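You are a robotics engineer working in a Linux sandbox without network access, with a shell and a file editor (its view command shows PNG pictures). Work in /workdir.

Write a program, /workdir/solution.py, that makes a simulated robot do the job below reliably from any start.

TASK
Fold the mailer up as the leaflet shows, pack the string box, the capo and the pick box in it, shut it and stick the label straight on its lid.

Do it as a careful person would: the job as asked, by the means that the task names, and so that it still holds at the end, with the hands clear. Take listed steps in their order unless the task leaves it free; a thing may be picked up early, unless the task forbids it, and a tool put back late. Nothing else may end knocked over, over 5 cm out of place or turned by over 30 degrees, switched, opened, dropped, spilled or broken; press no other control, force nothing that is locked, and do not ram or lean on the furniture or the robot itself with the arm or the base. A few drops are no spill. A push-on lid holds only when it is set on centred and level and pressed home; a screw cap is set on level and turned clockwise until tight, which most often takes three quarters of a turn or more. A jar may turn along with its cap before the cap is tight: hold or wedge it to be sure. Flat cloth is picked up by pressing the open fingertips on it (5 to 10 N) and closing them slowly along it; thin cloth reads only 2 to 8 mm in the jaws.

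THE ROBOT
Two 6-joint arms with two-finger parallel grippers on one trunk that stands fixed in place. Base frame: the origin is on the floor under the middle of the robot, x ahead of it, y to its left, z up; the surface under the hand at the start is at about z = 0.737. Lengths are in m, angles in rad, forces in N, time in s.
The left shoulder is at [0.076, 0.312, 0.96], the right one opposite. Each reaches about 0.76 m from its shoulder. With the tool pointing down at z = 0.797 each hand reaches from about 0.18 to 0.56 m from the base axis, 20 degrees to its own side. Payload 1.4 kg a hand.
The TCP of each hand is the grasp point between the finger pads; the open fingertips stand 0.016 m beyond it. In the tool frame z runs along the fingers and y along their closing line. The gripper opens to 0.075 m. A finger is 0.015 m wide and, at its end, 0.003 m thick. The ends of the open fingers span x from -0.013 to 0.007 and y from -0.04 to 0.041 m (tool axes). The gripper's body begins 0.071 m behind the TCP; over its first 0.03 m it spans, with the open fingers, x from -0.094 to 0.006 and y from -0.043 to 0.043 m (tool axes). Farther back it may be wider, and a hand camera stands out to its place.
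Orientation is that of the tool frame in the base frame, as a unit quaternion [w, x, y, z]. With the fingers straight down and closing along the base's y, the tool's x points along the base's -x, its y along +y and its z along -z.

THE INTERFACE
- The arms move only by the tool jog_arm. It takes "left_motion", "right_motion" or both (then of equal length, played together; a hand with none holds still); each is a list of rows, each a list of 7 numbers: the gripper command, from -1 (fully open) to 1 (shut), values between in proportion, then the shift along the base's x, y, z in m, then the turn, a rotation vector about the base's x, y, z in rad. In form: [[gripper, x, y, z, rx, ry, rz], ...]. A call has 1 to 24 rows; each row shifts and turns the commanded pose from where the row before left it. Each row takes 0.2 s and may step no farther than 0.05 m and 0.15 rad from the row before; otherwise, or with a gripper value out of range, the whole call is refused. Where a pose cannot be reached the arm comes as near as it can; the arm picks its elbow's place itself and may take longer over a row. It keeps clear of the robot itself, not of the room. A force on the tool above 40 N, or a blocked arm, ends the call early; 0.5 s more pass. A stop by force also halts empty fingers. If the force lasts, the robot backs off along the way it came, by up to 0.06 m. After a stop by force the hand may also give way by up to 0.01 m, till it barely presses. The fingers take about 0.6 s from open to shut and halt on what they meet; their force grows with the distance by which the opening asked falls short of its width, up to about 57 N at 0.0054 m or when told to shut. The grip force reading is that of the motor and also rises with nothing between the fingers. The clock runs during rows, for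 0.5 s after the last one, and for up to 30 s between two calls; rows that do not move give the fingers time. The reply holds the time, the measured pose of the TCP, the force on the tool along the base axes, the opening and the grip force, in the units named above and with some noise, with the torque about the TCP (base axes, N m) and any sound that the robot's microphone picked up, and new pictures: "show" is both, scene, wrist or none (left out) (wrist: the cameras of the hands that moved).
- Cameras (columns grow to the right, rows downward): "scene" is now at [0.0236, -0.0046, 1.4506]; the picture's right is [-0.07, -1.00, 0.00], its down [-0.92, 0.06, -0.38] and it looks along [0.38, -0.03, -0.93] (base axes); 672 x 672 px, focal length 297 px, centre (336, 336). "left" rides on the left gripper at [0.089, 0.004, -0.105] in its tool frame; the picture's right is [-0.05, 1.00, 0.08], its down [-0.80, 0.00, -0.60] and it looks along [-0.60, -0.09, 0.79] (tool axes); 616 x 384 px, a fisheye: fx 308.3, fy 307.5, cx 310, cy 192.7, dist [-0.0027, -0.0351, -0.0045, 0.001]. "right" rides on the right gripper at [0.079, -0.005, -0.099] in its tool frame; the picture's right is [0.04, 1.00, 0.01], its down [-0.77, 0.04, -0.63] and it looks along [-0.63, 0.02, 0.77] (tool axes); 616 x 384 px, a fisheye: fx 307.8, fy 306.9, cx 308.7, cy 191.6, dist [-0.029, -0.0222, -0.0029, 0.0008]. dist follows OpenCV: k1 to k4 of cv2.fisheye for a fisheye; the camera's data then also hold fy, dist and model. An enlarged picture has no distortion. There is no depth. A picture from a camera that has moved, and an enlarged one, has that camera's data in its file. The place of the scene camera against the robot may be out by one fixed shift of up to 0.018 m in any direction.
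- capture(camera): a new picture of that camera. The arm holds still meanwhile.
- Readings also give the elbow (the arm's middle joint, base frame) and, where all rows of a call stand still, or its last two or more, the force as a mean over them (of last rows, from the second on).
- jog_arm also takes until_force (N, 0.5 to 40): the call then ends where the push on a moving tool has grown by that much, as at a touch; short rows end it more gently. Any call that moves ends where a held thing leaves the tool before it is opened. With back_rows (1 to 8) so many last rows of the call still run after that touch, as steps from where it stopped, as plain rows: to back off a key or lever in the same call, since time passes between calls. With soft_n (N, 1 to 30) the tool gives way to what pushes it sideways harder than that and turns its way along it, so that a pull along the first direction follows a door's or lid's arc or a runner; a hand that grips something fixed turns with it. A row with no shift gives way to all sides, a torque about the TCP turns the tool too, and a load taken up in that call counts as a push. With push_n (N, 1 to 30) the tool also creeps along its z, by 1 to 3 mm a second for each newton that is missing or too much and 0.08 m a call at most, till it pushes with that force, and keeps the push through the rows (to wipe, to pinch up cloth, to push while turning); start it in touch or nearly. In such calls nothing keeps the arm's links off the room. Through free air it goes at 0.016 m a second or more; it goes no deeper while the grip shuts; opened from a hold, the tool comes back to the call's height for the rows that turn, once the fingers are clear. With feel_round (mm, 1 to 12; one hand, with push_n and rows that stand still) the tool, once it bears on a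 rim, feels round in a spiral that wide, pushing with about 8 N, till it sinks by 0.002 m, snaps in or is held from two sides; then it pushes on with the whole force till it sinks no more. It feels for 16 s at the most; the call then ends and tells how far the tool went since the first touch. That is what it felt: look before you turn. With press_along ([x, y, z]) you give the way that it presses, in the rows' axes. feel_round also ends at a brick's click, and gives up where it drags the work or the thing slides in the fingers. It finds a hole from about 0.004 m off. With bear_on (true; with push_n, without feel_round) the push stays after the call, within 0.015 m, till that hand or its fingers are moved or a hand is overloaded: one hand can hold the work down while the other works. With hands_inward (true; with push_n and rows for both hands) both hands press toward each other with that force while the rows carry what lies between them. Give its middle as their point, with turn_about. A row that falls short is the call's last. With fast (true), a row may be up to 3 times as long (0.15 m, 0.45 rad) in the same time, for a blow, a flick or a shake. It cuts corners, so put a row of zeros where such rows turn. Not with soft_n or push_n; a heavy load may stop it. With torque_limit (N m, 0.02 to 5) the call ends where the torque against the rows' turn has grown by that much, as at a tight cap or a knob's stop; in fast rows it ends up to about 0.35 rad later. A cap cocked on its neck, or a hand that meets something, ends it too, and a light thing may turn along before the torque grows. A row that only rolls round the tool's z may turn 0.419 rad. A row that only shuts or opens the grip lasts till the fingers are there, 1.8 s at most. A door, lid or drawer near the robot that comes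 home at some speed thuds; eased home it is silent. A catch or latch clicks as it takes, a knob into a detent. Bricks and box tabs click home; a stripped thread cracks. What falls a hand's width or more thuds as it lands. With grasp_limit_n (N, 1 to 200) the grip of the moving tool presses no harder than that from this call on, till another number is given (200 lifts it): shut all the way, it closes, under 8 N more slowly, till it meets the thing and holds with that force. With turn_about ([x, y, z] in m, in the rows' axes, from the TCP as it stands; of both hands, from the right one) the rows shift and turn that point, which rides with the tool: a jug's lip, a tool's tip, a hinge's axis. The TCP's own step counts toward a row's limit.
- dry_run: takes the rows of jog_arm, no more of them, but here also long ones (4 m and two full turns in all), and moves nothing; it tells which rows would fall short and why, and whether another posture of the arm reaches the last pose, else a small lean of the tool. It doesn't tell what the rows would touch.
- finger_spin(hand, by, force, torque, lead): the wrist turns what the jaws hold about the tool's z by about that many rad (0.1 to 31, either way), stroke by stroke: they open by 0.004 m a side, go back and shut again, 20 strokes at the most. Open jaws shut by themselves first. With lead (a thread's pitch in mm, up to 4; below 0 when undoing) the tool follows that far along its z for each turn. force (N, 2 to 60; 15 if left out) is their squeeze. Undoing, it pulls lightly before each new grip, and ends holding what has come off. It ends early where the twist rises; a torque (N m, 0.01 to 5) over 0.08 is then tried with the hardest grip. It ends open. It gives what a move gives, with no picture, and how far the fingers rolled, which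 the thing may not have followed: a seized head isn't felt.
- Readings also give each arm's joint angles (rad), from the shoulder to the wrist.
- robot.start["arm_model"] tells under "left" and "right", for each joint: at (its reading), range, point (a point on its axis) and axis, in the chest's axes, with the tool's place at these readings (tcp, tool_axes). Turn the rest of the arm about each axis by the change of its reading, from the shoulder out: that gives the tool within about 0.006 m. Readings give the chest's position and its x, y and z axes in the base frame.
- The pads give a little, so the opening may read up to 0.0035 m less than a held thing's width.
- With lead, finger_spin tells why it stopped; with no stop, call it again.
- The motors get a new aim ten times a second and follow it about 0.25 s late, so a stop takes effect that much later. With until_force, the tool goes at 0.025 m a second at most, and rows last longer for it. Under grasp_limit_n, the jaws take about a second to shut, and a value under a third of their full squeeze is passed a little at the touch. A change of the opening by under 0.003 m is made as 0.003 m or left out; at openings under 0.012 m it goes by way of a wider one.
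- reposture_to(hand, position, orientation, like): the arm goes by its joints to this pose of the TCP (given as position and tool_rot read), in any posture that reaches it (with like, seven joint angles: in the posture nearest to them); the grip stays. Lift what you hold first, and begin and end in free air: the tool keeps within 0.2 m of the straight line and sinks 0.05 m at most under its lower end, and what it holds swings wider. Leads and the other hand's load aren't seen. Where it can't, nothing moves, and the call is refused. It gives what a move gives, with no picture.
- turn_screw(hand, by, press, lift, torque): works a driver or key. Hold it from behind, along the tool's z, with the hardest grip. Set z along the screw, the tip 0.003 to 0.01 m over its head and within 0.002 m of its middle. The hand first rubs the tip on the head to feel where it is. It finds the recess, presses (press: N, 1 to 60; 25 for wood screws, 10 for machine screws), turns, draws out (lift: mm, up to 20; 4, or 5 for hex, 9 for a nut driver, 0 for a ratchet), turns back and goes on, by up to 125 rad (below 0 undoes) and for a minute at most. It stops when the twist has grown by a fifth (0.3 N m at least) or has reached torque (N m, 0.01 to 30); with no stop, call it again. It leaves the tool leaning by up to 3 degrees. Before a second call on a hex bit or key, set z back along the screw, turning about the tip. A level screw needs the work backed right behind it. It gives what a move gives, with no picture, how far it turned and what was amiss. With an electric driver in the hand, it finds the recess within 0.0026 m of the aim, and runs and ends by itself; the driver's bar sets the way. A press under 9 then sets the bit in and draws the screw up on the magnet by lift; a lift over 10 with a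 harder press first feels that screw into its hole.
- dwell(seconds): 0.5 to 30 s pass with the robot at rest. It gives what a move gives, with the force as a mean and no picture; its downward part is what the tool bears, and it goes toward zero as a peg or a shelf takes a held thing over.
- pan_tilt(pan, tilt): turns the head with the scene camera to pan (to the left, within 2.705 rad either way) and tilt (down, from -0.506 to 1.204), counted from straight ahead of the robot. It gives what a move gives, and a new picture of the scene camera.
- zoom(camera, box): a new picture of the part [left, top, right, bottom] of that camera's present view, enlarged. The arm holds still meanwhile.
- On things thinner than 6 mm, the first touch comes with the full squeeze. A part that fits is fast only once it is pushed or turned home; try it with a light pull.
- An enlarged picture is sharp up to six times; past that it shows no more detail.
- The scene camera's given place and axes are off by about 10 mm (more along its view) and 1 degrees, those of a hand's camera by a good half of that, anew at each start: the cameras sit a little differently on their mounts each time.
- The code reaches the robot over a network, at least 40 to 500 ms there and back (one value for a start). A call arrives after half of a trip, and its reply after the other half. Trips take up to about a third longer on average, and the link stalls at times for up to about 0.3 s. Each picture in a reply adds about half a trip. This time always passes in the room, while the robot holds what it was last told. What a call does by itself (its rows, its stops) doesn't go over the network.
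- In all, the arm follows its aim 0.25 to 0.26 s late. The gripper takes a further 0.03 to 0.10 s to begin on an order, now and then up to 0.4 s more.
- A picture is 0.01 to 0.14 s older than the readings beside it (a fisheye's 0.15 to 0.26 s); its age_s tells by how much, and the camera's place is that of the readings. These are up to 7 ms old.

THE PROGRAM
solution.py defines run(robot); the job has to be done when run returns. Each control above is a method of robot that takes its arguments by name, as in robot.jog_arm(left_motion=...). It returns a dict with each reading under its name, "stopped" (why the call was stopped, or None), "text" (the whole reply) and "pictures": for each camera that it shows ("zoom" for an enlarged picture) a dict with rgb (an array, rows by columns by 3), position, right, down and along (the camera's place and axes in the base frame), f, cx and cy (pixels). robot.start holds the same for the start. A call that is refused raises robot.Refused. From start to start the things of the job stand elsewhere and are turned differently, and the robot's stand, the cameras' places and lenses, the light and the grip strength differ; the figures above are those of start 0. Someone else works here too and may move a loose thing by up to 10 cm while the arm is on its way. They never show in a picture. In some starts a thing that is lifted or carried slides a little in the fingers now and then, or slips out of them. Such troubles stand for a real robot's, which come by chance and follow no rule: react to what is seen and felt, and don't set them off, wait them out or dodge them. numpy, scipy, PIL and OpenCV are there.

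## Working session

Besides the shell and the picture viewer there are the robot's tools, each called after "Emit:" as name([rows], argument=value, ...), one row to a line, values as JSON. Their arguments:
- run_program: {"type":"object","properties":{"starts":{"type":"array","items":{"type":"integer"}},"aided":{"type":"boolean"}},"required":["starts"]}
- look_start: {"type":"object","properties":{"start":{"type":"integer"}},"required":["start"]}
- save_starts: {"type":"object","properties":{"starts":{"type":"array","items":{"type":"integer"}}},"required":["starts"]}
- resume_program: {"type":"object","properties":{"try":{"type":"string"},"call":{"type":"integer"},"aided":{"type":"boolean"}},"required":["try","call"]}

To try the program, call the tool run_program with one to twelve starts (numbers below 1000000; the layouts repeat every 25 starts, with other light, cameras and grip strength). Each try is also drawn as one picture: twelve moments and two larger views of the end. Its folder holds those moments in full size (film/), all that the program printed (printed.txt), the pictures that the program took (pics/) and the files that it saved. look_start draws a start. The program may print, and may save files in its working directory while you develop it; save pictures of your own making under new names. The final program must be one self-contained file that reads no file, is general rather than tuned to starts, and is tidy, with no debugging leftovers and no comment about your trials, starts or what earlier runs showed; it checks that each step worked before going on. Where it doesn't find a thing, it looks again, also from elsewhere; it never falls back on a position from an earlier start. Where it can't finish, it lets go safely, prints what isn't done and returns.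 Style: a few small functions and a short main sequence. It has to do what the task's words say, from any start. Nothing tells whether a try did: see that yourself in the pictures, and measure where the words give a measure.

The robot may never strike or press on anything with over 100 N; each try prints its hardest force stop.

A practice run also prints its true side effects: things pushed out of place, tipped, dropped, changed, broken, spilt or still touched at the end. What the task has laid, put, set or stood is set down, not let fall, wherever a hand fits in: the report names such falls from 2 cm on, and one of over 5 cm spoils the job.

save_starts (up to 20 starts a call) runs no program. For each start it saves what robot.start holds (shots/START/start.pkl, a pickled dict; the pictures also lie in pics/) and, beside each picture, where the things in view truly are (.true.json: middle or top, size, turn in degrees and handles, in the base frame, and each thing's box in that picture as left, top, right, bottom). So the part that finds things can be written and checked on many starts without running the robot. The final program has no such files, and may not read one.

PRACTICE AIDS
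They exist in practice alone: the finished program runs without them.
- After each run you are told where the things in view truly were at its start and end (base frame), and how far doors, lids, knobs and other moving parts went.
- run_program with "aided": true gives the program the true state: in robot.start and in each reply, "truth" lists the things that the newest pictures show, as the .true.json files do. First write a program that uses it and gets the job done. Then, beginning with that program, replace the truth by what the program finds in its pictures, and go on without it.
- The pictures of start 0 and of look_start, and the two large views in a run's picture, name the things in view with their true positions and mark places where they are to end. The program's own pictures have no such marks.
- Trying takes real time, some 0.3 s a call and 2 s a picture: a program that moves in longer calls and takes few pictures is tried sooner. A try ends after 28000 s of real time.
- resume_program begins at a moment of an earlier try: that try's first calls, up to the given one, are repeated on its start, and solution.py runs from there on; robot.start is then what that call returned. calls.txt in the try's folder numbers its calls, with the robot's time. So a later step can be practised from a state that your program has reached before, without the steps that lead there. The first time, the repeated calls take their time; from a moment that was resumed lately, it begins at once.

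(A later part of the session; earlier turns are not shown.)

```bash
cd /workdir && cat src/a_*.py src/b_*.py src/c_*.py
```

```text
import re
from functools import partial
from itertools import product
from typing import NamedTuple

import cv2
import numpy as np
from scipy.ndimage import map_coordinates
from scipy.spatial import cKDTree
from scipy.spatial.transform import Rotation

A = np.array
rad = np.radians
HANDS = LEFT, RIGHT = "left", "right"
SIDE = {LEFT: -1, RIGHT: 1}
OTHER = {LEFT: RIGHT, RIGHT: LEFT}
UP, LEVEL = A([0.0, 0.0, 1.0]), A([1.0, 1.0, 0.0])


class Trouble(Exception):
    """A step cannot be done or did not work."""


# ---------------------------------------------------------------- geometry

def unit(v):
    v = A(v, float)
    return v / np.linalg.norm(v, axis=-1, keepdims=True)


def short(value, wanted, scale):
    """A cost for falling short of what is wanted."""
    return (np.maximum(wanted - value, 0) / scale) ** 2


def rot(v):
    """Matrix of a rotation vector, or matrices of many."""
    v = A(v, float)
    return cv2.Rodrigues(v)[0] if v.ndim == 1 else Rotation.from_rotvec(v.reshape(-1, 3)).as_matrix().reshape(*v.shape, 3)


def rotvec(R):
    return cv2.Rodrigues(R)[0].ravel()


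def frame(z, x=None, y=None):
    """Tool axes with the fingers along z and x (or else y) as near as may be to the way given."""
    z = unit(z)
    x = np.cross(y, z) if x is None else A(x, float)
    x = unit(x - z * (x @ z))
    return np.stack([x, np.cross(z, x), z], 1)


DOWN = frame([0, 0, -1], x=[-1, 0, 0])


def leaning(toward, tilt, roll):
    """Tool axes for a hand whose body leans by tilt toward a level direction, its camera rolled away from the robot."""
    return rot(np.cross(UP, unit(toward)) * rad(tilt)) @ rot(UP * rad(roll)) @ DOWN


LEANS = [(tilt, leaning([np.cos(toward), np.sin(toward), 0], tilt, roll)) for tilt in (0, 15, 30, 43, 55)
         for toward in rad(np.arange(0, 360 if tilt else 1, 30)) for roll in range(-120, 121, 30)]
# ---------------------------------------------------------------- the mailer's cut pattern
# Mailer frame: origin under the middle of its floor, u to the right, v toward the lid, in mm.

CARD = 2.8


def mirrored(half):
    return half + [(-u, v) for u, v in half[::-1]]


def cut_pattern():
    """For each panel: its parent, a point of the crease between them, the crease's axis, its outline."""
    panels = {
        "floor": (None, (0, 0), (1, 0), mirrored([(98.4, -61.4), (98.4, 61.4)])),
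        "front": ("floor", (0, -61.4), (-1, 0),
                  mirrored([(0, -106.5), (7, -109.4), (10.5, -116.4), (95, -116.4), (95, -61.4)])),
        "back": ("floor", (0, 61.4), (1, 0), mirrored([(95, 61.4), (95, 116.5)])),
        "lid": ("back", (0, 116.5), (1, 0), mirrored([(87, 116.5), (87, 236)])),
        "tuck": ("lid", (0, 236), (1, 0), mirrored([(82.4, 236), (82.4, 262), (80, 273), (72, 281.3), (61, 284)])),
    }
    ear = [(95, 64), (149.5, 64), (152.2, 67), (152.2, 98.5), (128, 111.7), (95, 114.4)]
    wing = [(87, 118), (99, 122.5), (111.5, 133.5), (123.5, 151), (132.8, 170), (132.8, 212.8), (87, 228.6)]
    inner = [(213, 20), (216.2, 22), (216.2, 42.5), (213, 44.5), (213, 55.6), (160, 58.5)]
    for k, s in (("R", 1), ("L", -1)):
        for name, parent, u0, outline in (
                ("fear", "front", 95, [(u, -v) for u, v in ear[::-1]]),
                ("bear", "back", 95, ear),
                ("outer", "floor", 98.4, [(98.4, -62), (153.4, -62), (153.4, 62), (98.4, 62)]),
                ("top", "outer" + k, 153.4, [(153.4, -58.7), (160, -58.5), (160, 58.5), (153.4, 58.7)]),
                ("inner", "top" + k, 160, [(u, -v) for u, v in inner[::-1]] + inner),
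                ("wing", "lid", 87, wing)):
            panels[name + k] = (parent, (s * u0, 0), (0, -s), [(s * u, v) for u, v in outline][::s])
    return panels


PANELS = cut_pattern()
CREASES = list(PANELS)[1:]
SLOTS = [[(a * u, b * v) for u, v in ((89.6, 19), (89.6, 45), (94, 45), (94, 19))][::a * b]
         for a in (1, -1) for b in (1, -1)]


def flat(points):
    """Points of the pattern as they lie in the unfolded card's middle plane (m)."""
    return np.c_[A(points, float), np.full(len(points), CARD / 2)] / 1000


def fold(angles, R0=np.eye(3), t0=np.zeros(3)):
    """The rigid motion (R, t) of every panel for these crease angles."""
    out = {"floor": (R0, t0)}
    for name, angle in zip(CREASES, angles):
        parent, (u, v), (a, b), _ = PANELS[name]
        R, t = out[parent]
        r, c = rot([a * angle, b * angle, 0]), A([u, v, CARD / 2]) / 1000
        out[name] = (R @ r, t + R @ (c - r @ c))
    return out


def edge_samples(step=4):
    """Points along the pattern's edges: panel number, place, direction, and whether it is a crease or a slit."""
    outlines = [A(p[3], np.float32) for p in PANELS.values()]
    rows = []
    for k, poly in enumerate(outlines + [A(s, np.float32) for s in SLOTS]):
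        for a, b in zip(poly, np.roll(poly, -1, 0)):
            length = np.linalg.norm(b - a)
            if length < 7:
                continue
            d, n = (b - a) / length, max(1, int((length - 4) / step))
            for s in 2 + (length - 4) * (np.arange(n) + 0.5) / n:
                p, slot = a + d * s, k >= len(outlines)
                near = [not slot and any(cv2.pointPolygonTest(o, (float(p[0] + d[1] * w), float(p[1] - d[0] * w)), False) >= 0
                                         for o in outlines) for w in (0.3, 4)]
                rows.append((0 if slot else k, *p, *d, near[0], near[1] and not near[0]))
    rows = A(rows)
    return rows[:, 0].astype(int), flat(rows[:, 1:3]), np.c_[rows[:, 3:5], 0 * rows[:, 0]], rows[:, 5] > 0, rows[:, 6] > 0


EDGE_PANEL, EDGE_POINT, EDGE_WAY, EDGE_CREASE, EDGE_SLIT = edge_samples()
PANEL_POINTS = {name: np.r_[EDGE_POINT[EDGE_PANEL == k][::2],
                            flat(panel[3] + [(u, v) for u in range(-210, 211, 10) for v in range(-110, 290, 10)
                                             if cv2.pointPolygonTest(A(panel[3], np.float32), (u, v), False) > 0])]
                for k, (name, panel) in enumerate(PANELS.items())}
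# ---------------------------------------------------------------- arms and cameras

JOINTS = [0, 1, 3, 4, 5, 6]
TIP = A([-0.002, 0.0, 0.016])          # between the fingertips, from the TCP in tool axes
STIFFNESS = A([70, 70, 70, 11, 11, 11])    # of the joints, N m per rad
SAG = rad([0, 0.05, 0.08, 0.55, 0.5, 0])   # how far the joints give, per N m
# Balls that cover a hand: x, y, z from the fingertips and radius (mm). The first two are the fingertips.
FINGER_BALLS = [(x, s * y, z, r) for x, y, z, r in (
    (0, 1, -4, 4), (1, 3, -17, 5), (-13, 3, -18, 5), (-1, 6, -34, 8), (-17, 6, -34, 7), (-31, 6, -36, 7),
    (-5, 10, -57, 12), (-28, 10, -57, 12), (-51, 10, -59, 12)) for s in (1, -1)]
HAND_BALLS = A(FINGER_BALLS + [(x, y, -94, 22) for x in (-11, -42, -73) for y in (-27, 27)] + [
    (-42, 0, -135, 34), (-42, 0, -180, 34), (91, 0, -130, 26), (40, 0, -138, 10)]) / 1000
BALL_SPREAD = np.sign(HAND_BALLS[:, 1]) * np.r_[np.full(len(FINGER_BALLS), 0.5), np.full(10, 0.22)]
RADII = np.r_[HAND_BALLS[:, 3], np.full(9, 0.038), 0.045, 0.045]


class Arm:
    """Kinematics of one arm, for one pose or many. Its poses are those of the point between the fingertips."""

    UPRIGHT = A([0, 0, 0, 0, np.pi / 2, 0])

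    def __init__(self, start, hand):
        m, chest = start["arm_model"][hand], A(start["chest position"])
        self.at, self.range = A(m["at"])[JOINTS], A(m["range"])[JOINTS]
        self.points, self.axes = A(m["point"])[JOINTS] + chest, unit(A(m["axis"])[JOINTS])
        self.R = Rotation.from_matrix(A(m["tool_axes"]).T).as_matrix()
        self.p = A(m["tcp"]) + chest + self.R @ TIP
        self.p, self.R, self.points, self.axes = self.forward(self.UPRIGHT)
        self.at = self.UPRIGHT

    def forward(self, q):
        """Tip, tool axes, and a point and the axis of every joint."""
        turns = rot(self.axes * (q - self.at)[..., None])
        R, t, points, axes = np.eye(3) + 0 * turns[..., 0, :, :], np.zeros(3), [], []
        for j, (c, a) in enumerate(zip(self.points, self.axes)):
            points.append(R @ c + t)
            axes.append(R @ a)
            R = R @ turns[..., j, :, :]
            t = points[-1] - R @ c
        return R @ self.p + t, R @ self.R, np.stack(points, -2), np.stack(axes, -2)

    def inverse(self, p, R):
        """Joint angles for a pose, whether or not the joints can turn that far."""
        base, shoulder, elbow, pitch = self.points[:4]
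        centre = A([*self.points[5, :2], self.points[4, 2]])
        x, y, z = np.moveaxis(p - R @ (self.p - centre) - base, -1, 0)
        swing = np.arctan2(y, x)
        M = rot(-swing[..., None] * UP) @ R
        dip = np.arctan2(M[..., 0, 2], M[..., 2, 2]) % (2 * np.pi)
        upper, fore, wrist, foot = (complex(d[2], d[0]) for d in (elbow - shoulder, pitch - elbow, centre - pitch, shoulder - base))
        span = z + 1j * np.hypot(x, y) - foot - wrist * np.exp(1j * dip)
        bend = np.arccos(np.clip((np.abs(span) ** 2 - abs(upper) ** 2 - abs(fore) ** 2) / (2 * abs(upper * fore)), -1, 1))
        bend = np.where(bend > 0.15, bend - np.angle(fore / upper), 0)
        lift = np.angle(span / (upper + fore * np.exp(1j * bend)))
        turns = [swing, lift, bend, dip - lift - bend, -np.arcsin(np.clip(M[..., 1, 2], -1, 1)), np.arctan2(M[..., 1, 0], M[..., 1, 1])]
        return self.UPRIGHT + np.stack(turns, -1) * np.sign(self.axes.sum(1))

    def slack(self, q):
        """How far the joints are from the ends of their ranges."""
        return np.minimum(q - self.range[:, 0], self.range[:, 1] - q).min(-1)

    def balls(self, q, gap):
        """Centres of the balls that cover the hand and the arm."""
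        p, R, points, _ = self.forward(q)
        hand = HAND_BALLS[:, :3] + np.multiply.outer(gap, BALL_SPREAD)[..., None] * [0, 1, 0]
        links = [np.linspace(points[..., j, :], points[..., j + 1, :], n, axis=-2)[..., 1:, :] for j, n in ((1, 5), (2, 7))]
        return np.concatenate([p[..., None, :] + hand @ np.swapaxes(R, -1, -2), *links, points[..., 4:5, :]], -2)

    def give(self, q, force):
        """How much farther the joints must be sent for the fingertips to press with this force."""
        p, _, points, axes = self.forward(q)
        return (np.cross(axes, p[..., None, :] - points) * force[..., None, :]).sum(-1) / STIFFNESS

    def sag(self, q):
        """How far the arm's own weight bends each joint."""
        p, R, points, axes = self.forward(q)
        centres = np.r_[(points[1:5] + points[2:6]) / 2, [p + R @ [-0.04, 0, -0.115]]]
        weights = np.outer([1.47, 0.98, 0.46, 0.4, 0.75], -9.81 * UP)
        return SAG * [axes[j] @ np.cross(centres - points[j], weights)[max(j - 1, 0):].sum(0) for j in range(6)]


def distance_apart(way, others):
    """The least distance between one arm's balls along a way and the other arm's along each of several ways."""
    use = np.r_[0, 1, 12, 13, 16:len(RADII)]
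    steps = np.arange(max(len(way), others.shape[1]))
    a = way[..., use, :].astype(np.float32)[np.minimum(steps, len(way) - 1)]
    b = others[..., use, :].astype(np.float32)[:, np.minimum(steps, others.shape[1] - 1)]
    square = (b ** 2).sum(-1)[..., None] + (a ** 2).sum(-1)[..., None, :] - b @ (2 * a.swapaxes(-1, -2))
    return (np.sqrt(np.abs(square)) - np.add.outer(RADII[use], RADII[use]).astype(np.float32)).min((1, 2, 3, 4))


class Camera:
    """A picture with its lens and its place."""

    def __init__(self, picture):
        self.rgb = picture["rgb"]
        self.p = A(picture["position"], float)
        self.R = Rotation.from_matrix(A([picture[k] for k in ("right", "down", "along")]).T).as_matrix()
        self.f = A([picture["f"], picture.get("fy", picture["f"])])
        self.centre = A([picture["cx"], picture["cy"]]) - 0.5
        self.lens = [*picture["dist"][::-1], 1] if picture.get("dist") is not None else None

    def project(self, X):
        d = (X - self.p) @ self.R
        if self.lens is None:
            return self.centre + self.f * d[..., :2] / np.maximum(d[..., 2:], 1e-3)
        r = np.linalg.norm(d[..., :2], axis=-1, keepdims=True) + 1e-12
        angle = np.minimum(np.arctan2(r, d[..., 2:]), 1.4)
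        return self.centre + self.f * d[..., :2] / r * angle * np.polyval(self.lens, angle ** 2)

    def ray(self, uv):
        xy = (A(uv, float) - self.centre) / self.f
        if self.lens is None:
            return unit(np.concatenate([xy, np.ones_like(xy[..., :1])], -1)) @ self.R.T
        angle = r = np.linalg.norm(xy, axis=-1, keepdims=True) + 1e-12
        for _ in range(8):
            angle = r / np.polyval(self.lens, angle ** 2)
        return np.concatenate([xy / r * np.sin(angle), np.cos(angle)], -1) @ self.R.T

    def on_level(self, uv, z):
        """Where the rays of these pixels meet the height z."""
        d = self.ray(uv)
        return self.p + d * (z - self.p[2]) / d[..., 2:]

    def sees(self, uv, border=4):
        inside = ((uv > border) & (uv < A(self.rgb.shape[1::-1]) - 1 - border)).all(-1)
        return inside if self.lens is None else inside & (np.linalg.norm((uv - self.centre) / self.f, axis=-1) < 0.93)


def sample(image, uv):
    return map_coordinates(image, [uv[..., 1], uv[..., 0]], order=1, mode="nearest")


def brownness(rgb):
    smooth = cv2.GaussianBlur(rgb.astype(np.float32), (0, 0), 0.7) + 8
    return np.log(smooth[..., 0] / smooth[..., 2])


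def whiteness(rgb):
    return np.log(cv2.GaussianBlur(rgb.astype(np.float32), (0, 0), 0.5).min(2) + 8)


def flutes(rgb):
    """The small dark spots that the card's flutes show on its cut faces."""
    light = np.log(cv2.GaussianBlur(rgb.astype(np.float32).mean(2), (0, 0), 0.7) + 8)
    return cv2.GaussianBlur(cv2.morphologyEx(light, cv2.MORPH_BLACKHAT, disc(7)), (0, 0), 1.5)


def disc(width):
    return cv2.getStructuringElement(cv2.MORPH_ELLIPSE, (int(width) | 1,) * 2)
```

```bash
cd /workdir && cat src/d_*.py
```

```text
# ---------------------------------------------------------------- what the pictures tell

def hand_blocks(gap):
    """Corners of the convex blocks that make up a hand, from the point between the fingertips (m)."""
    def block(*slices):
        return A([(x, y, z) for z, xs, ys in slices for x in xs for y in ys]) / 1000
    g = gap * 500
    return [block((0, (-6, 7), (s * g, s * (g + 2.5))), (-20, (-21, 7), (s * g, s * (g + 6))),
                  (-72, (-80, 7), (s * g, s * (g + 26))), (-87, (-90, 7), (s * g, s * (g + 26)))) for s in (1, -1)] + [
        block((-85, (-93, 9), (-max(45, g + 28), max(45, g + 28))), (-112, (-93, 9), (-45, 45))),
        block((-112, (-75, -9), (-33, 33)), (-215, (-75, -9), (-33, 33))),
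        block((-140, (-12, -10), (-7, 7)), (-152, (-12, -10), (-7, 7)), (-120, (85, 87), (-7, 7)), (-135, (95, 97), (-7, 7))),
        block((-108, (70, 112), (-22, 22)), (-152, (70, 112), (-22, 22)))]


HAND_CORNERS, CORNER_SPREAD = (np.concatenate(hand_blocks(gap))[np.r_[8:16, 24:64]] for gap in (0, 0.075))
CORNER_SPREAD = (CORNER_SPREAD - HAND_CORNERS) / 0.075
WIDE = 16, 10, 6, 4, 2.5, 2         # how far an edge is sought in each round of a fit, in pixels


class Outline(NamedTuple):
    """Edge samples in a picture: number, pixel, outward normal, offset from the card's middle plane, and whether a cut face shows."""
    k: np.ndarray
    uv: np.ndarray
    n: np.ndarray
    lift: np.ndarray
    cut: np.ndarray


class World:
    """A running estimate, with its covariance, of the arms' and cameras' errors and of the mailer's state."""

    OFFSET = {"left": slice(0, 6), "right": slice(6, 12)}           # joint offsets
    PLAY = {"left": slice(12, 18), "right": slice(18, 24)}          # the joints' play in the newest picture
    MOUNT = {"left": slice(24, 30), "right": slice(30, 36), "scene": slice(36, 42)}
    BOX = slice(42, 48)                                             # x, y, z, two tilts, yaw
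    PLACE = [42, 43, 47]                                            # x, y, yaw
    STAND = {"left": slice(48, 54), "right": slice(54, 60)}         # shift and turn of a whole arm
    FOLDS = slice(60, 60 + len(CREASES))
    HOME = {"left": A([0.4, 0.28, 0.8]), "right": A([0.4, -0.28, 0.8])}     # where the readings are truest

    def __init__(self, arms):
        self.arms = arms
        joints, mount, stand = rad([0.5, 0.5, 0.5, 2, 2, 2.2]), [0.004, 0.004, 0.008] + [0.007] * 3, [0.0025] * 3 + [0.005, 0.005, 0]
        spread = np.r_[joints, joints, np.zeros(12), mount, mount, 0.012, 0.012, 0.018, [0.015] * 3, np.zeros(6), stand, stand, np.zeros(len(CREASES))]
        self.x, ties = np.zeros(len(spread)), np.eye(len(spread))
        for hand, arm in arms.items():
            q = arm.inverse(self.HOME[hand], DOWN)
            p, _, points, axes = arm.forward(q)
            lever = np.cross(axes, points - p).T
            ties[self.STAND[hand], self.OFFSET[hand]][:3] = lever
            self.x[self.STAND[hand]] = [*(lever @ arm.sag(q)), -0.0035 * SIDE[hand], -0.011, 0]
        self.P = ties * (spread ** 2 + 1e-12) @ ties.T

    def reset(self, index, value, spread):
        self.x[index] = value
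        self.P[index, :] = self.P[:, index] = 0
        k = np.arange(len(self.x))[index]
        self.P[k, k] = np.square(spread) + 1e-12

    def loosen(self, shift=0.004, turn=2.0):
        """Allow for the mailer having slid on the table."""
        self.P[self.PLACE, self.PLACE] += A([shift, shift, rad(turn)]) ** 2

    def expect(self, spread, **degrees):
        for name, angle in degrees.items():
            self.reset(self.FOLDS.start + CREASES.index(name), rad(angle), rad(spread))

    def angle(self, name):
        return np.degrees(self.x[self.FOLDS][CREASES.index(name)])

    def box(self, x=None):
        b = (self.x if x is None else x)[self.BOX]
        return rot([0, 0, b[5]]) @ rot([b[3], b[4], 0]), b[:3].copy()

    def moved_since(self, box):
        """The rigid motion from an earlier place of the mailer to its present one."""
        R, t = self.box()
        return R @ box[0].T, t - R @ box[0].T @ box[1]

    def panels(self, x=None):
        return fold((self.x if x is None else x)[self.FOLDS], *self.box(x))

    def card(self, without=(), **degrees):
        """Points all over the mailer, as it is and on the way to these crease angles."""
        now = self.x[self.FOLDS]
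        later = [rad(degrees[name]) if name in degrees else angle for name, angle in zip(CREASES, now)]
        return np.concatenate([PANEL_POINTS[name] @ R.T + t for angles in np.linspace(now, later, 6 if degrees else 1)
                               for name, (R, t) in fold(angles, *self.box()).items() if name not in without])

    def true_pose(self, hand, q, p, R, x=None, bend=None):
        """Where something that rides on a hand truly is, given where the readings put it."""
        x = self.x if x is None else x
        arm = self.arms[hand]
        p0, R0 = arm.forward(q)[:2]
        p1, R1 = arm.forward(q + x[self.OFFSET[hand]] + x[self.PLAY[hand]] + (arm.sag(q) if bend is None else bend))[:2]
        home, shift, turn = self.HOME[hand], x[self.STAND[hand]][:3], rot(x[self.STAND[hand]][3:])
        return home + shift + turn @ (p1 + R1 @ R0.T @ (p - p0) - home), turn @ R1 @ R0.T @ R

    def joints_for(self, hand, p, R, force):
        """The joint commands that bring the fingertips to true poses and make them press, but for the arm's weight."""
        home, shift, turn = self.HOME[hand], self.x[self.STAND[hand]][:3], rot(self.x[self.STAND[hand]][3:])
        q = self.arms[hand].inverse(home + (p - home - shift) @ turn, turn.T @ R)
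        return q + self.arms[hand].give(q, force) - self.x[self.OFFSET[hand]]

    def aim(self, view, x=None):
        """Put a picture's camera where it truly was."""
        x = self.x if x is None else x
        p, R = view.told
        if view.name in HANDS:
            p, R = self.true_pose(view.name, view.q[view.name], p, R, x, view.bend)
        mount = x[self.MOUNT[view.name]]
        view.p, view.R = p + R @ mount[:3], R @ rot(mount[3:])
        return view

    def update(self, measure, active, weigh):
        """One step of an iterated Kalman filter; self.prior holds the belief before the measurement."""
        x0, P0 = self.prior
        miss = measure(self.x)
        J = np.zeros((len(miss), len(x0)))
        for k in active:
            J[:, k] = (measure(self.x + 1e-5 * (np.arange(len(x0)) == k)) - miss) / 1e-5
        step = np.zeros(len(x0))
        for _ in range(5):
            Jw = J.T * weigh(miss + J @ step)
            P = np.linalg.solve(np.eye(len(x0)) + P0 @ Jw @ J, P0)
            step = x0 - self.x - P @ Jw @ (miss + J @ (x0 - self.x))
        self.x, self.P = self.x + step, (P + P.T) / 2
        return miss + J @ step

    def free(self, *slices):
        """The numbers in these parts of the state that are not known exactly."""
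        k = np.concatenate([np.arange(len(self.x))[s] for s in slices])
        return k[np.diag(self.prior[1])[k] > 1e-10]

    def edges(self, x=None):
        """Points, directions and outward normals of the edge samples, and their panels' normals."""
        moves = list(self.panels(x).values())
        R, t = A([m[0] for m in moves])[EDGE_PANEL], A([m[1] for m in moves])[EDGE_PANEL]
        way = np.einsum("nij,nj->ni", R, EDGE_WAY)
        return np.einsum("nij,nj->ni", R, EDGE_POINT) + t, way, np.cross(way, R[:, :, 2]), R[:, :, 2]

    def card_along(self, origin, X):
        """For the rays from origin through X: how far along (X is at 1) they first meet a panel."""
        best = np.full(len(X), np.inf)
        for name, (R, t) in self.panels().items():
            o, d = (origin - t) @ R, (X - origin) @ R
            s = (CARD / 2000 - o[2]) / np.where(np.abs(d[:, 2]) < 1e-9, 1e-9, d[:, 2])
            hit, poly = (o[:2] + s[:, None] * d[:, :2]) * 1000, A(PANELS[name][3], float)
            a, b = poly[None], np.roll(poly, -1, 0)[None]
            u, v = hit[:, :1], hit[:, 1:]
            crossed = ((a[..., 1] > v) != (b[..., 1] > v)) & (
                u < a[..., 0] + (v - a[..., 1]) * (b[..., 0] - a[..., 0]) / (b[..., 1] - a[..., 1] + 1e-9))
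            best = np.where((crossed.sum(1) % 2 == 1) & (s > 0) & (s < best), s, best)
        return best

    def hand_mask(self, view):
        """The pixels of a picture that the hands and wrists may cover."""
        mask = np.zeros(view.rgb.shape[:2], np.uint8)
        for hand in HANDS:
            points = self.arms[hand].forward(view.q[hand] + self.x[self.OFFSET[hand]])[2] + self.x[self.STAND[hand]][:3]
            p, R = self.true_pose(hand, view.q[hand], *view.tools[hand])
            blocks = [p + b @ R.T for b in hand_blocks(view.gap[hand])[:3 if hand == view.name else None]]
            if hand != view.name:
                cube = A([(x, y, z) for x in (-1, 1) for y in (-1, 1) for z in (-1, 1)]) * 0.036
                blocks += [np.r_[points[j] + cube, points[j + 1] + cube] for j in (2, 3, 4)]
            for b in blocks:
                if (((b - view.p) @ view.R[:, 2]) > 0.005).all():
                    uv = np.clip(view.project(b), -5000, 5000)
                    cv2.fillConvexPoly(mask, cv2.convexHull(uv.astype(np.int32)), 1)
        return cv2.dilate(mask, np.ones((7, 7), np.uint8))

    def outline_in(self, view):
        """The mailer's edge samples that a picture shows: those against the room and the cut faces that look at the camera."""
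        X, way, out, normal = self.edges()
        uv = self.aim(view).project(X)
        along = unit(view.project(X + way * 1e-3) - uv + 1e-9)
        n = np.c_[along[:, 1], -along[:, 0]]
        n *= np.sign(((view.project(X + out * 1e-3) - uv) * n).sum(1) + 1e-9)[:, None]
        sight, reach = unit(view.p - X), np.linalg.norm(view.p - X, axis=1)
        facing, end_on = (normal * sight).sum(1), (out * sight).sum(1)
        cut = ~EDGE_CREASE & (end_on > 0.55) & (X[:, 2] > self.box()[1][2] + 0.007)
        lift = np.where(end_on > 0, -1 * EDGE_CREASE, 1) * np.sign(facing) * CARD / 2000
        if view.hands is None:
            view.hands = self.hand_mask(view)
        k = np.flatnonzero(view.sees(uv) & (sample(view.hands, uv) == 0))
        beyond = view.p + view.ray(uv[k] + n[k] * 0.003 * view.f[0] / reach[k, None])
        k = k[cut[k] | (np.abs(facing[k]) > 0.12) & (self.card_along(view.p, beyond) == np.inf)]
        k = k[(1 - self.card_along(view.p, X[k] - out[k] * 1e-3 * ~cut[k, None])) * reach[k] < 0.004]
        return Outline(k, view.project(X[k] + normal[k] * lift[k, None]), n[k], lift[k, None], cut[k])

    def see(self, view, reaches=WIDE[1:], turn=0.0):
        """Fit the mailer's outline to a picture; tells whether most of it was found."""
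        own = [self.MOUNT[view.name]]
        if view.name in HANDS:
            self.reset(self.PLAY[view.name], 0, rad([0.15, 0.08, 0.08, 0.2, 0.15, 0.3]))
            own += [self.OFFSET[view.name], self.STAND[view.name], self.PLAY[view.name]]
        self.prior = self.x.copy(), self.P.copy()
        active = self.free(*own, self.BOX, self.FOLDS)
        self.x[own[0]][3:] += turn
        for reach in reaches:
            k, uv, n, lift, cut = self.outline_in(view)
            s = np.arange(-reach, reach + 0.1, 0.25)
            strength = view.edge_strength(uv + n * s[:, None, None], n, cut)
            best = strength.argmax(0)
            found = (strength.max(0) > 0.1) & (best > 0) & (best < len(s) - 1)
            target = uv + n * (s[best] - 0.2 * ~cut)[:, None]

            def measure(x):
                X, _, _, normal = self.edges(x)
                return ((self.aim(view, x).project(X[k] + normal[k] * lift) - target) * n).sum(1)[found]
            miss = self.update(measure, active, lambda r: 0.5 / (1 + (r / (reach / 3)) ** 2) ** 2)
        found[found] = np.abs(miss) < 1.3
        view.marks, view.share = (uv, found), found.sum() / max(len(k), 40)
        if view.share < 0.55:
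            self.x, self.P = self.prior
        self.aim(view)
        return view.share >= 0.55

    def search_turn(self, view):
        """The turn of a camera that best lays the mailer's outline on the picture."""
        outline, options = self.outline_in(view), []
        shifts = np.stack(np.meshgrid(*[np.arange(-42, 43, 3)] * 2), -1).reshape(-1, 1, 2)
        for roll in rad(np.arange(-6, 7, 2)):
            score = view.match(view.project(view.p + view.ray(outline.uv) @ rot(view.R[:, 2] * roll)) + shifts, outline)
            du, dv = shifts[score.argmax(), 0] / view.f
            options.append((score.max(), dv, -du, -roll))
        return A(max(options)[1:])

    def search_box(self, view, far, turn):
        """Move the mailer on the table to where its outline best fits a picture, leaving out the panels that may have swung."""
        outline, middle, options = self.outline_in(view), self.box()[1], []
        X, swung = self.edges()[0], self.x.copy()
        swung[self.FOLDS] += np.sqrt(np.diag(self.P))[self.FOLDS]
        sure = np.linalg.norm(self.edges(swung)[0] - X, axis=1)[outline.k] < 0.006
        outline = Outline(*(a[sure][::int(far / 0.02)] for a in outline))
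        shifts = A([(x, y, 0) for x, y in product(np.arange(-far, far + 1e-6, 0.003), repeat=2)])
        for yaw in rad(np.arange(-turn, turn + 1, 1.5)):
            score = view.match(view.project((X[outline.k] - middle) @ rot(UP * yaw).T + middle + shifts[:, None]), outline)
            options.append((score.max(), *shifts[score.argmax()], 0, 0, yaw))
        self.x[self.BOX] += max(options)[1:]
        self.loosen()

    def search_folds(self, view, choices):
        """Of the angles to choose from for each crease, take those that best fit a picture."""
        def fit(angles):
            self.expect(4, **dict(zip(choices, angles)))
            outline = self.outline_in(view)
            return view.match(outline.uv, outline)
        fit(max(product(*choices.values()), key=fit))

    def see_fingertips(self, views):
        """Tie a hand's camera to its open fingertips, from those pictures that show them against the card."""
        view = views[-1]
        p, R = view.tools[view.name]
        tips = A([p + R @ [0.0065, s * (view.gap[view.name] / 2 + 0.002), 0] for s in (-1, 1)])

        def predict(x):
            mount = x[self.MOUNT[view.name]]
            view.p, view.R = view.told[0] + view.told[1] @ mount[:3], view.told[1] @ rot(mount[3:])
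            return view.project(tips)
        found = []
        for uv in predict(self.x):
            window = uv + A([(du, dv) for du in (-22, 0, 22) for dv in (-22, 0, 22)])
            clear = [v for v in views if (self.card_along(self.aim(v).p, v.p + v.ray(window)) < np.inf).all()]
            found.append(np.median([find_fingertip(v.rgb, uv) for v in clear], axis=0) if clear else [np.nan] * 2)
        found = A(found)
        use = ~np.isnan(found)
        self.prior = self.x.copy(), self.P.copy()
        self.update(lambda x: (predict(x) - found)[use], self.free(self.MOUNT[view.name]), lambda r: 2 / (1 + (r / 8) ** 2))
        return use.all()


def find_fingertip(rgb, uv):
    """The top of the dark finger near uv, seen against card."""
    u, v = np.round(uv).astype(int) - 22
    crop = rgb[v:v + 52, u:u + 44].astype(np.float32)
    red = cv2.resize(cv2.GaussianBlur(crop[..., 0] * 1.5 - crop[..., 2], (0, 0), 0.6), None, fx=4, fy=4, interpolation=cv2.INTER_CUBIC)
    dark = red < (np.percentile(red[-40:], 10) + np.median(red[:40])) / 2
    _, labels, stats, _ = cv2.connectedComponentsWithStats(dark.astype(np.uint8))
    rows, cols = np.nonzero(labels == 1 + stats[1:, cv2.CC_STAT_AREA].argmax())
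    return A([u + (cols[rows < rows.min() + 5].mean() + 0.5) / 4 - 0.5, v + rows.min() / 4 - 0.5])


class View(Camera):
    """A picture together with the robot's readings at that moment."""

    def __init__(self, picture, name, readings, arms):
        super().__init__(picture)
        self.name, self.told, self.hands, self.cues = name, (self.p, self.R), None, {}
        self.q = {h: A(readings[h + "_joint angles"])[JOINTS] for h in HANDS}
        self.gap = {h: readings[h + "_finger_gap"] for h in HANDS}
        self.tools = {h: read_pose(readings, h) for h in HANDS}
        self.bend = arms[name].sag(self.q[name]) if name in HANDS else None

    def edge_strength(self, uv, n, cut, blur=1):
        """How much the picture looks like the card's edge at these pixels: dark flutes for a cut face, else a step from brown."""
        if blur not in self.cues:
            self.cues[blur] = [cv2.GaussianBlur(cue(self.rgb), (0, 0), 0.6 * blur - 0.5) for cue in (brownness, flutes)]
        brown, dark = self.cues[blur]
        return np.where(cut, sample(dark, uv) * (1.5 + blur / 2), sample(brown, uv - n * blur) - sample(brown, uv + n * blur))

    def match(self, uv, outline):
        return (np.clip(self.edge_strength(uv, outline.n, outline.cut, 4), 0, 0.35) - 0.1).sum(-1)


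def read_pose(readings, hand):
    R = Rotation.from_quat(np.roll(readings[hand + "_tool_rot"], -1)).as_matrix()
    return A(readings[hand + "_position"]) + R @ TIP, R
```

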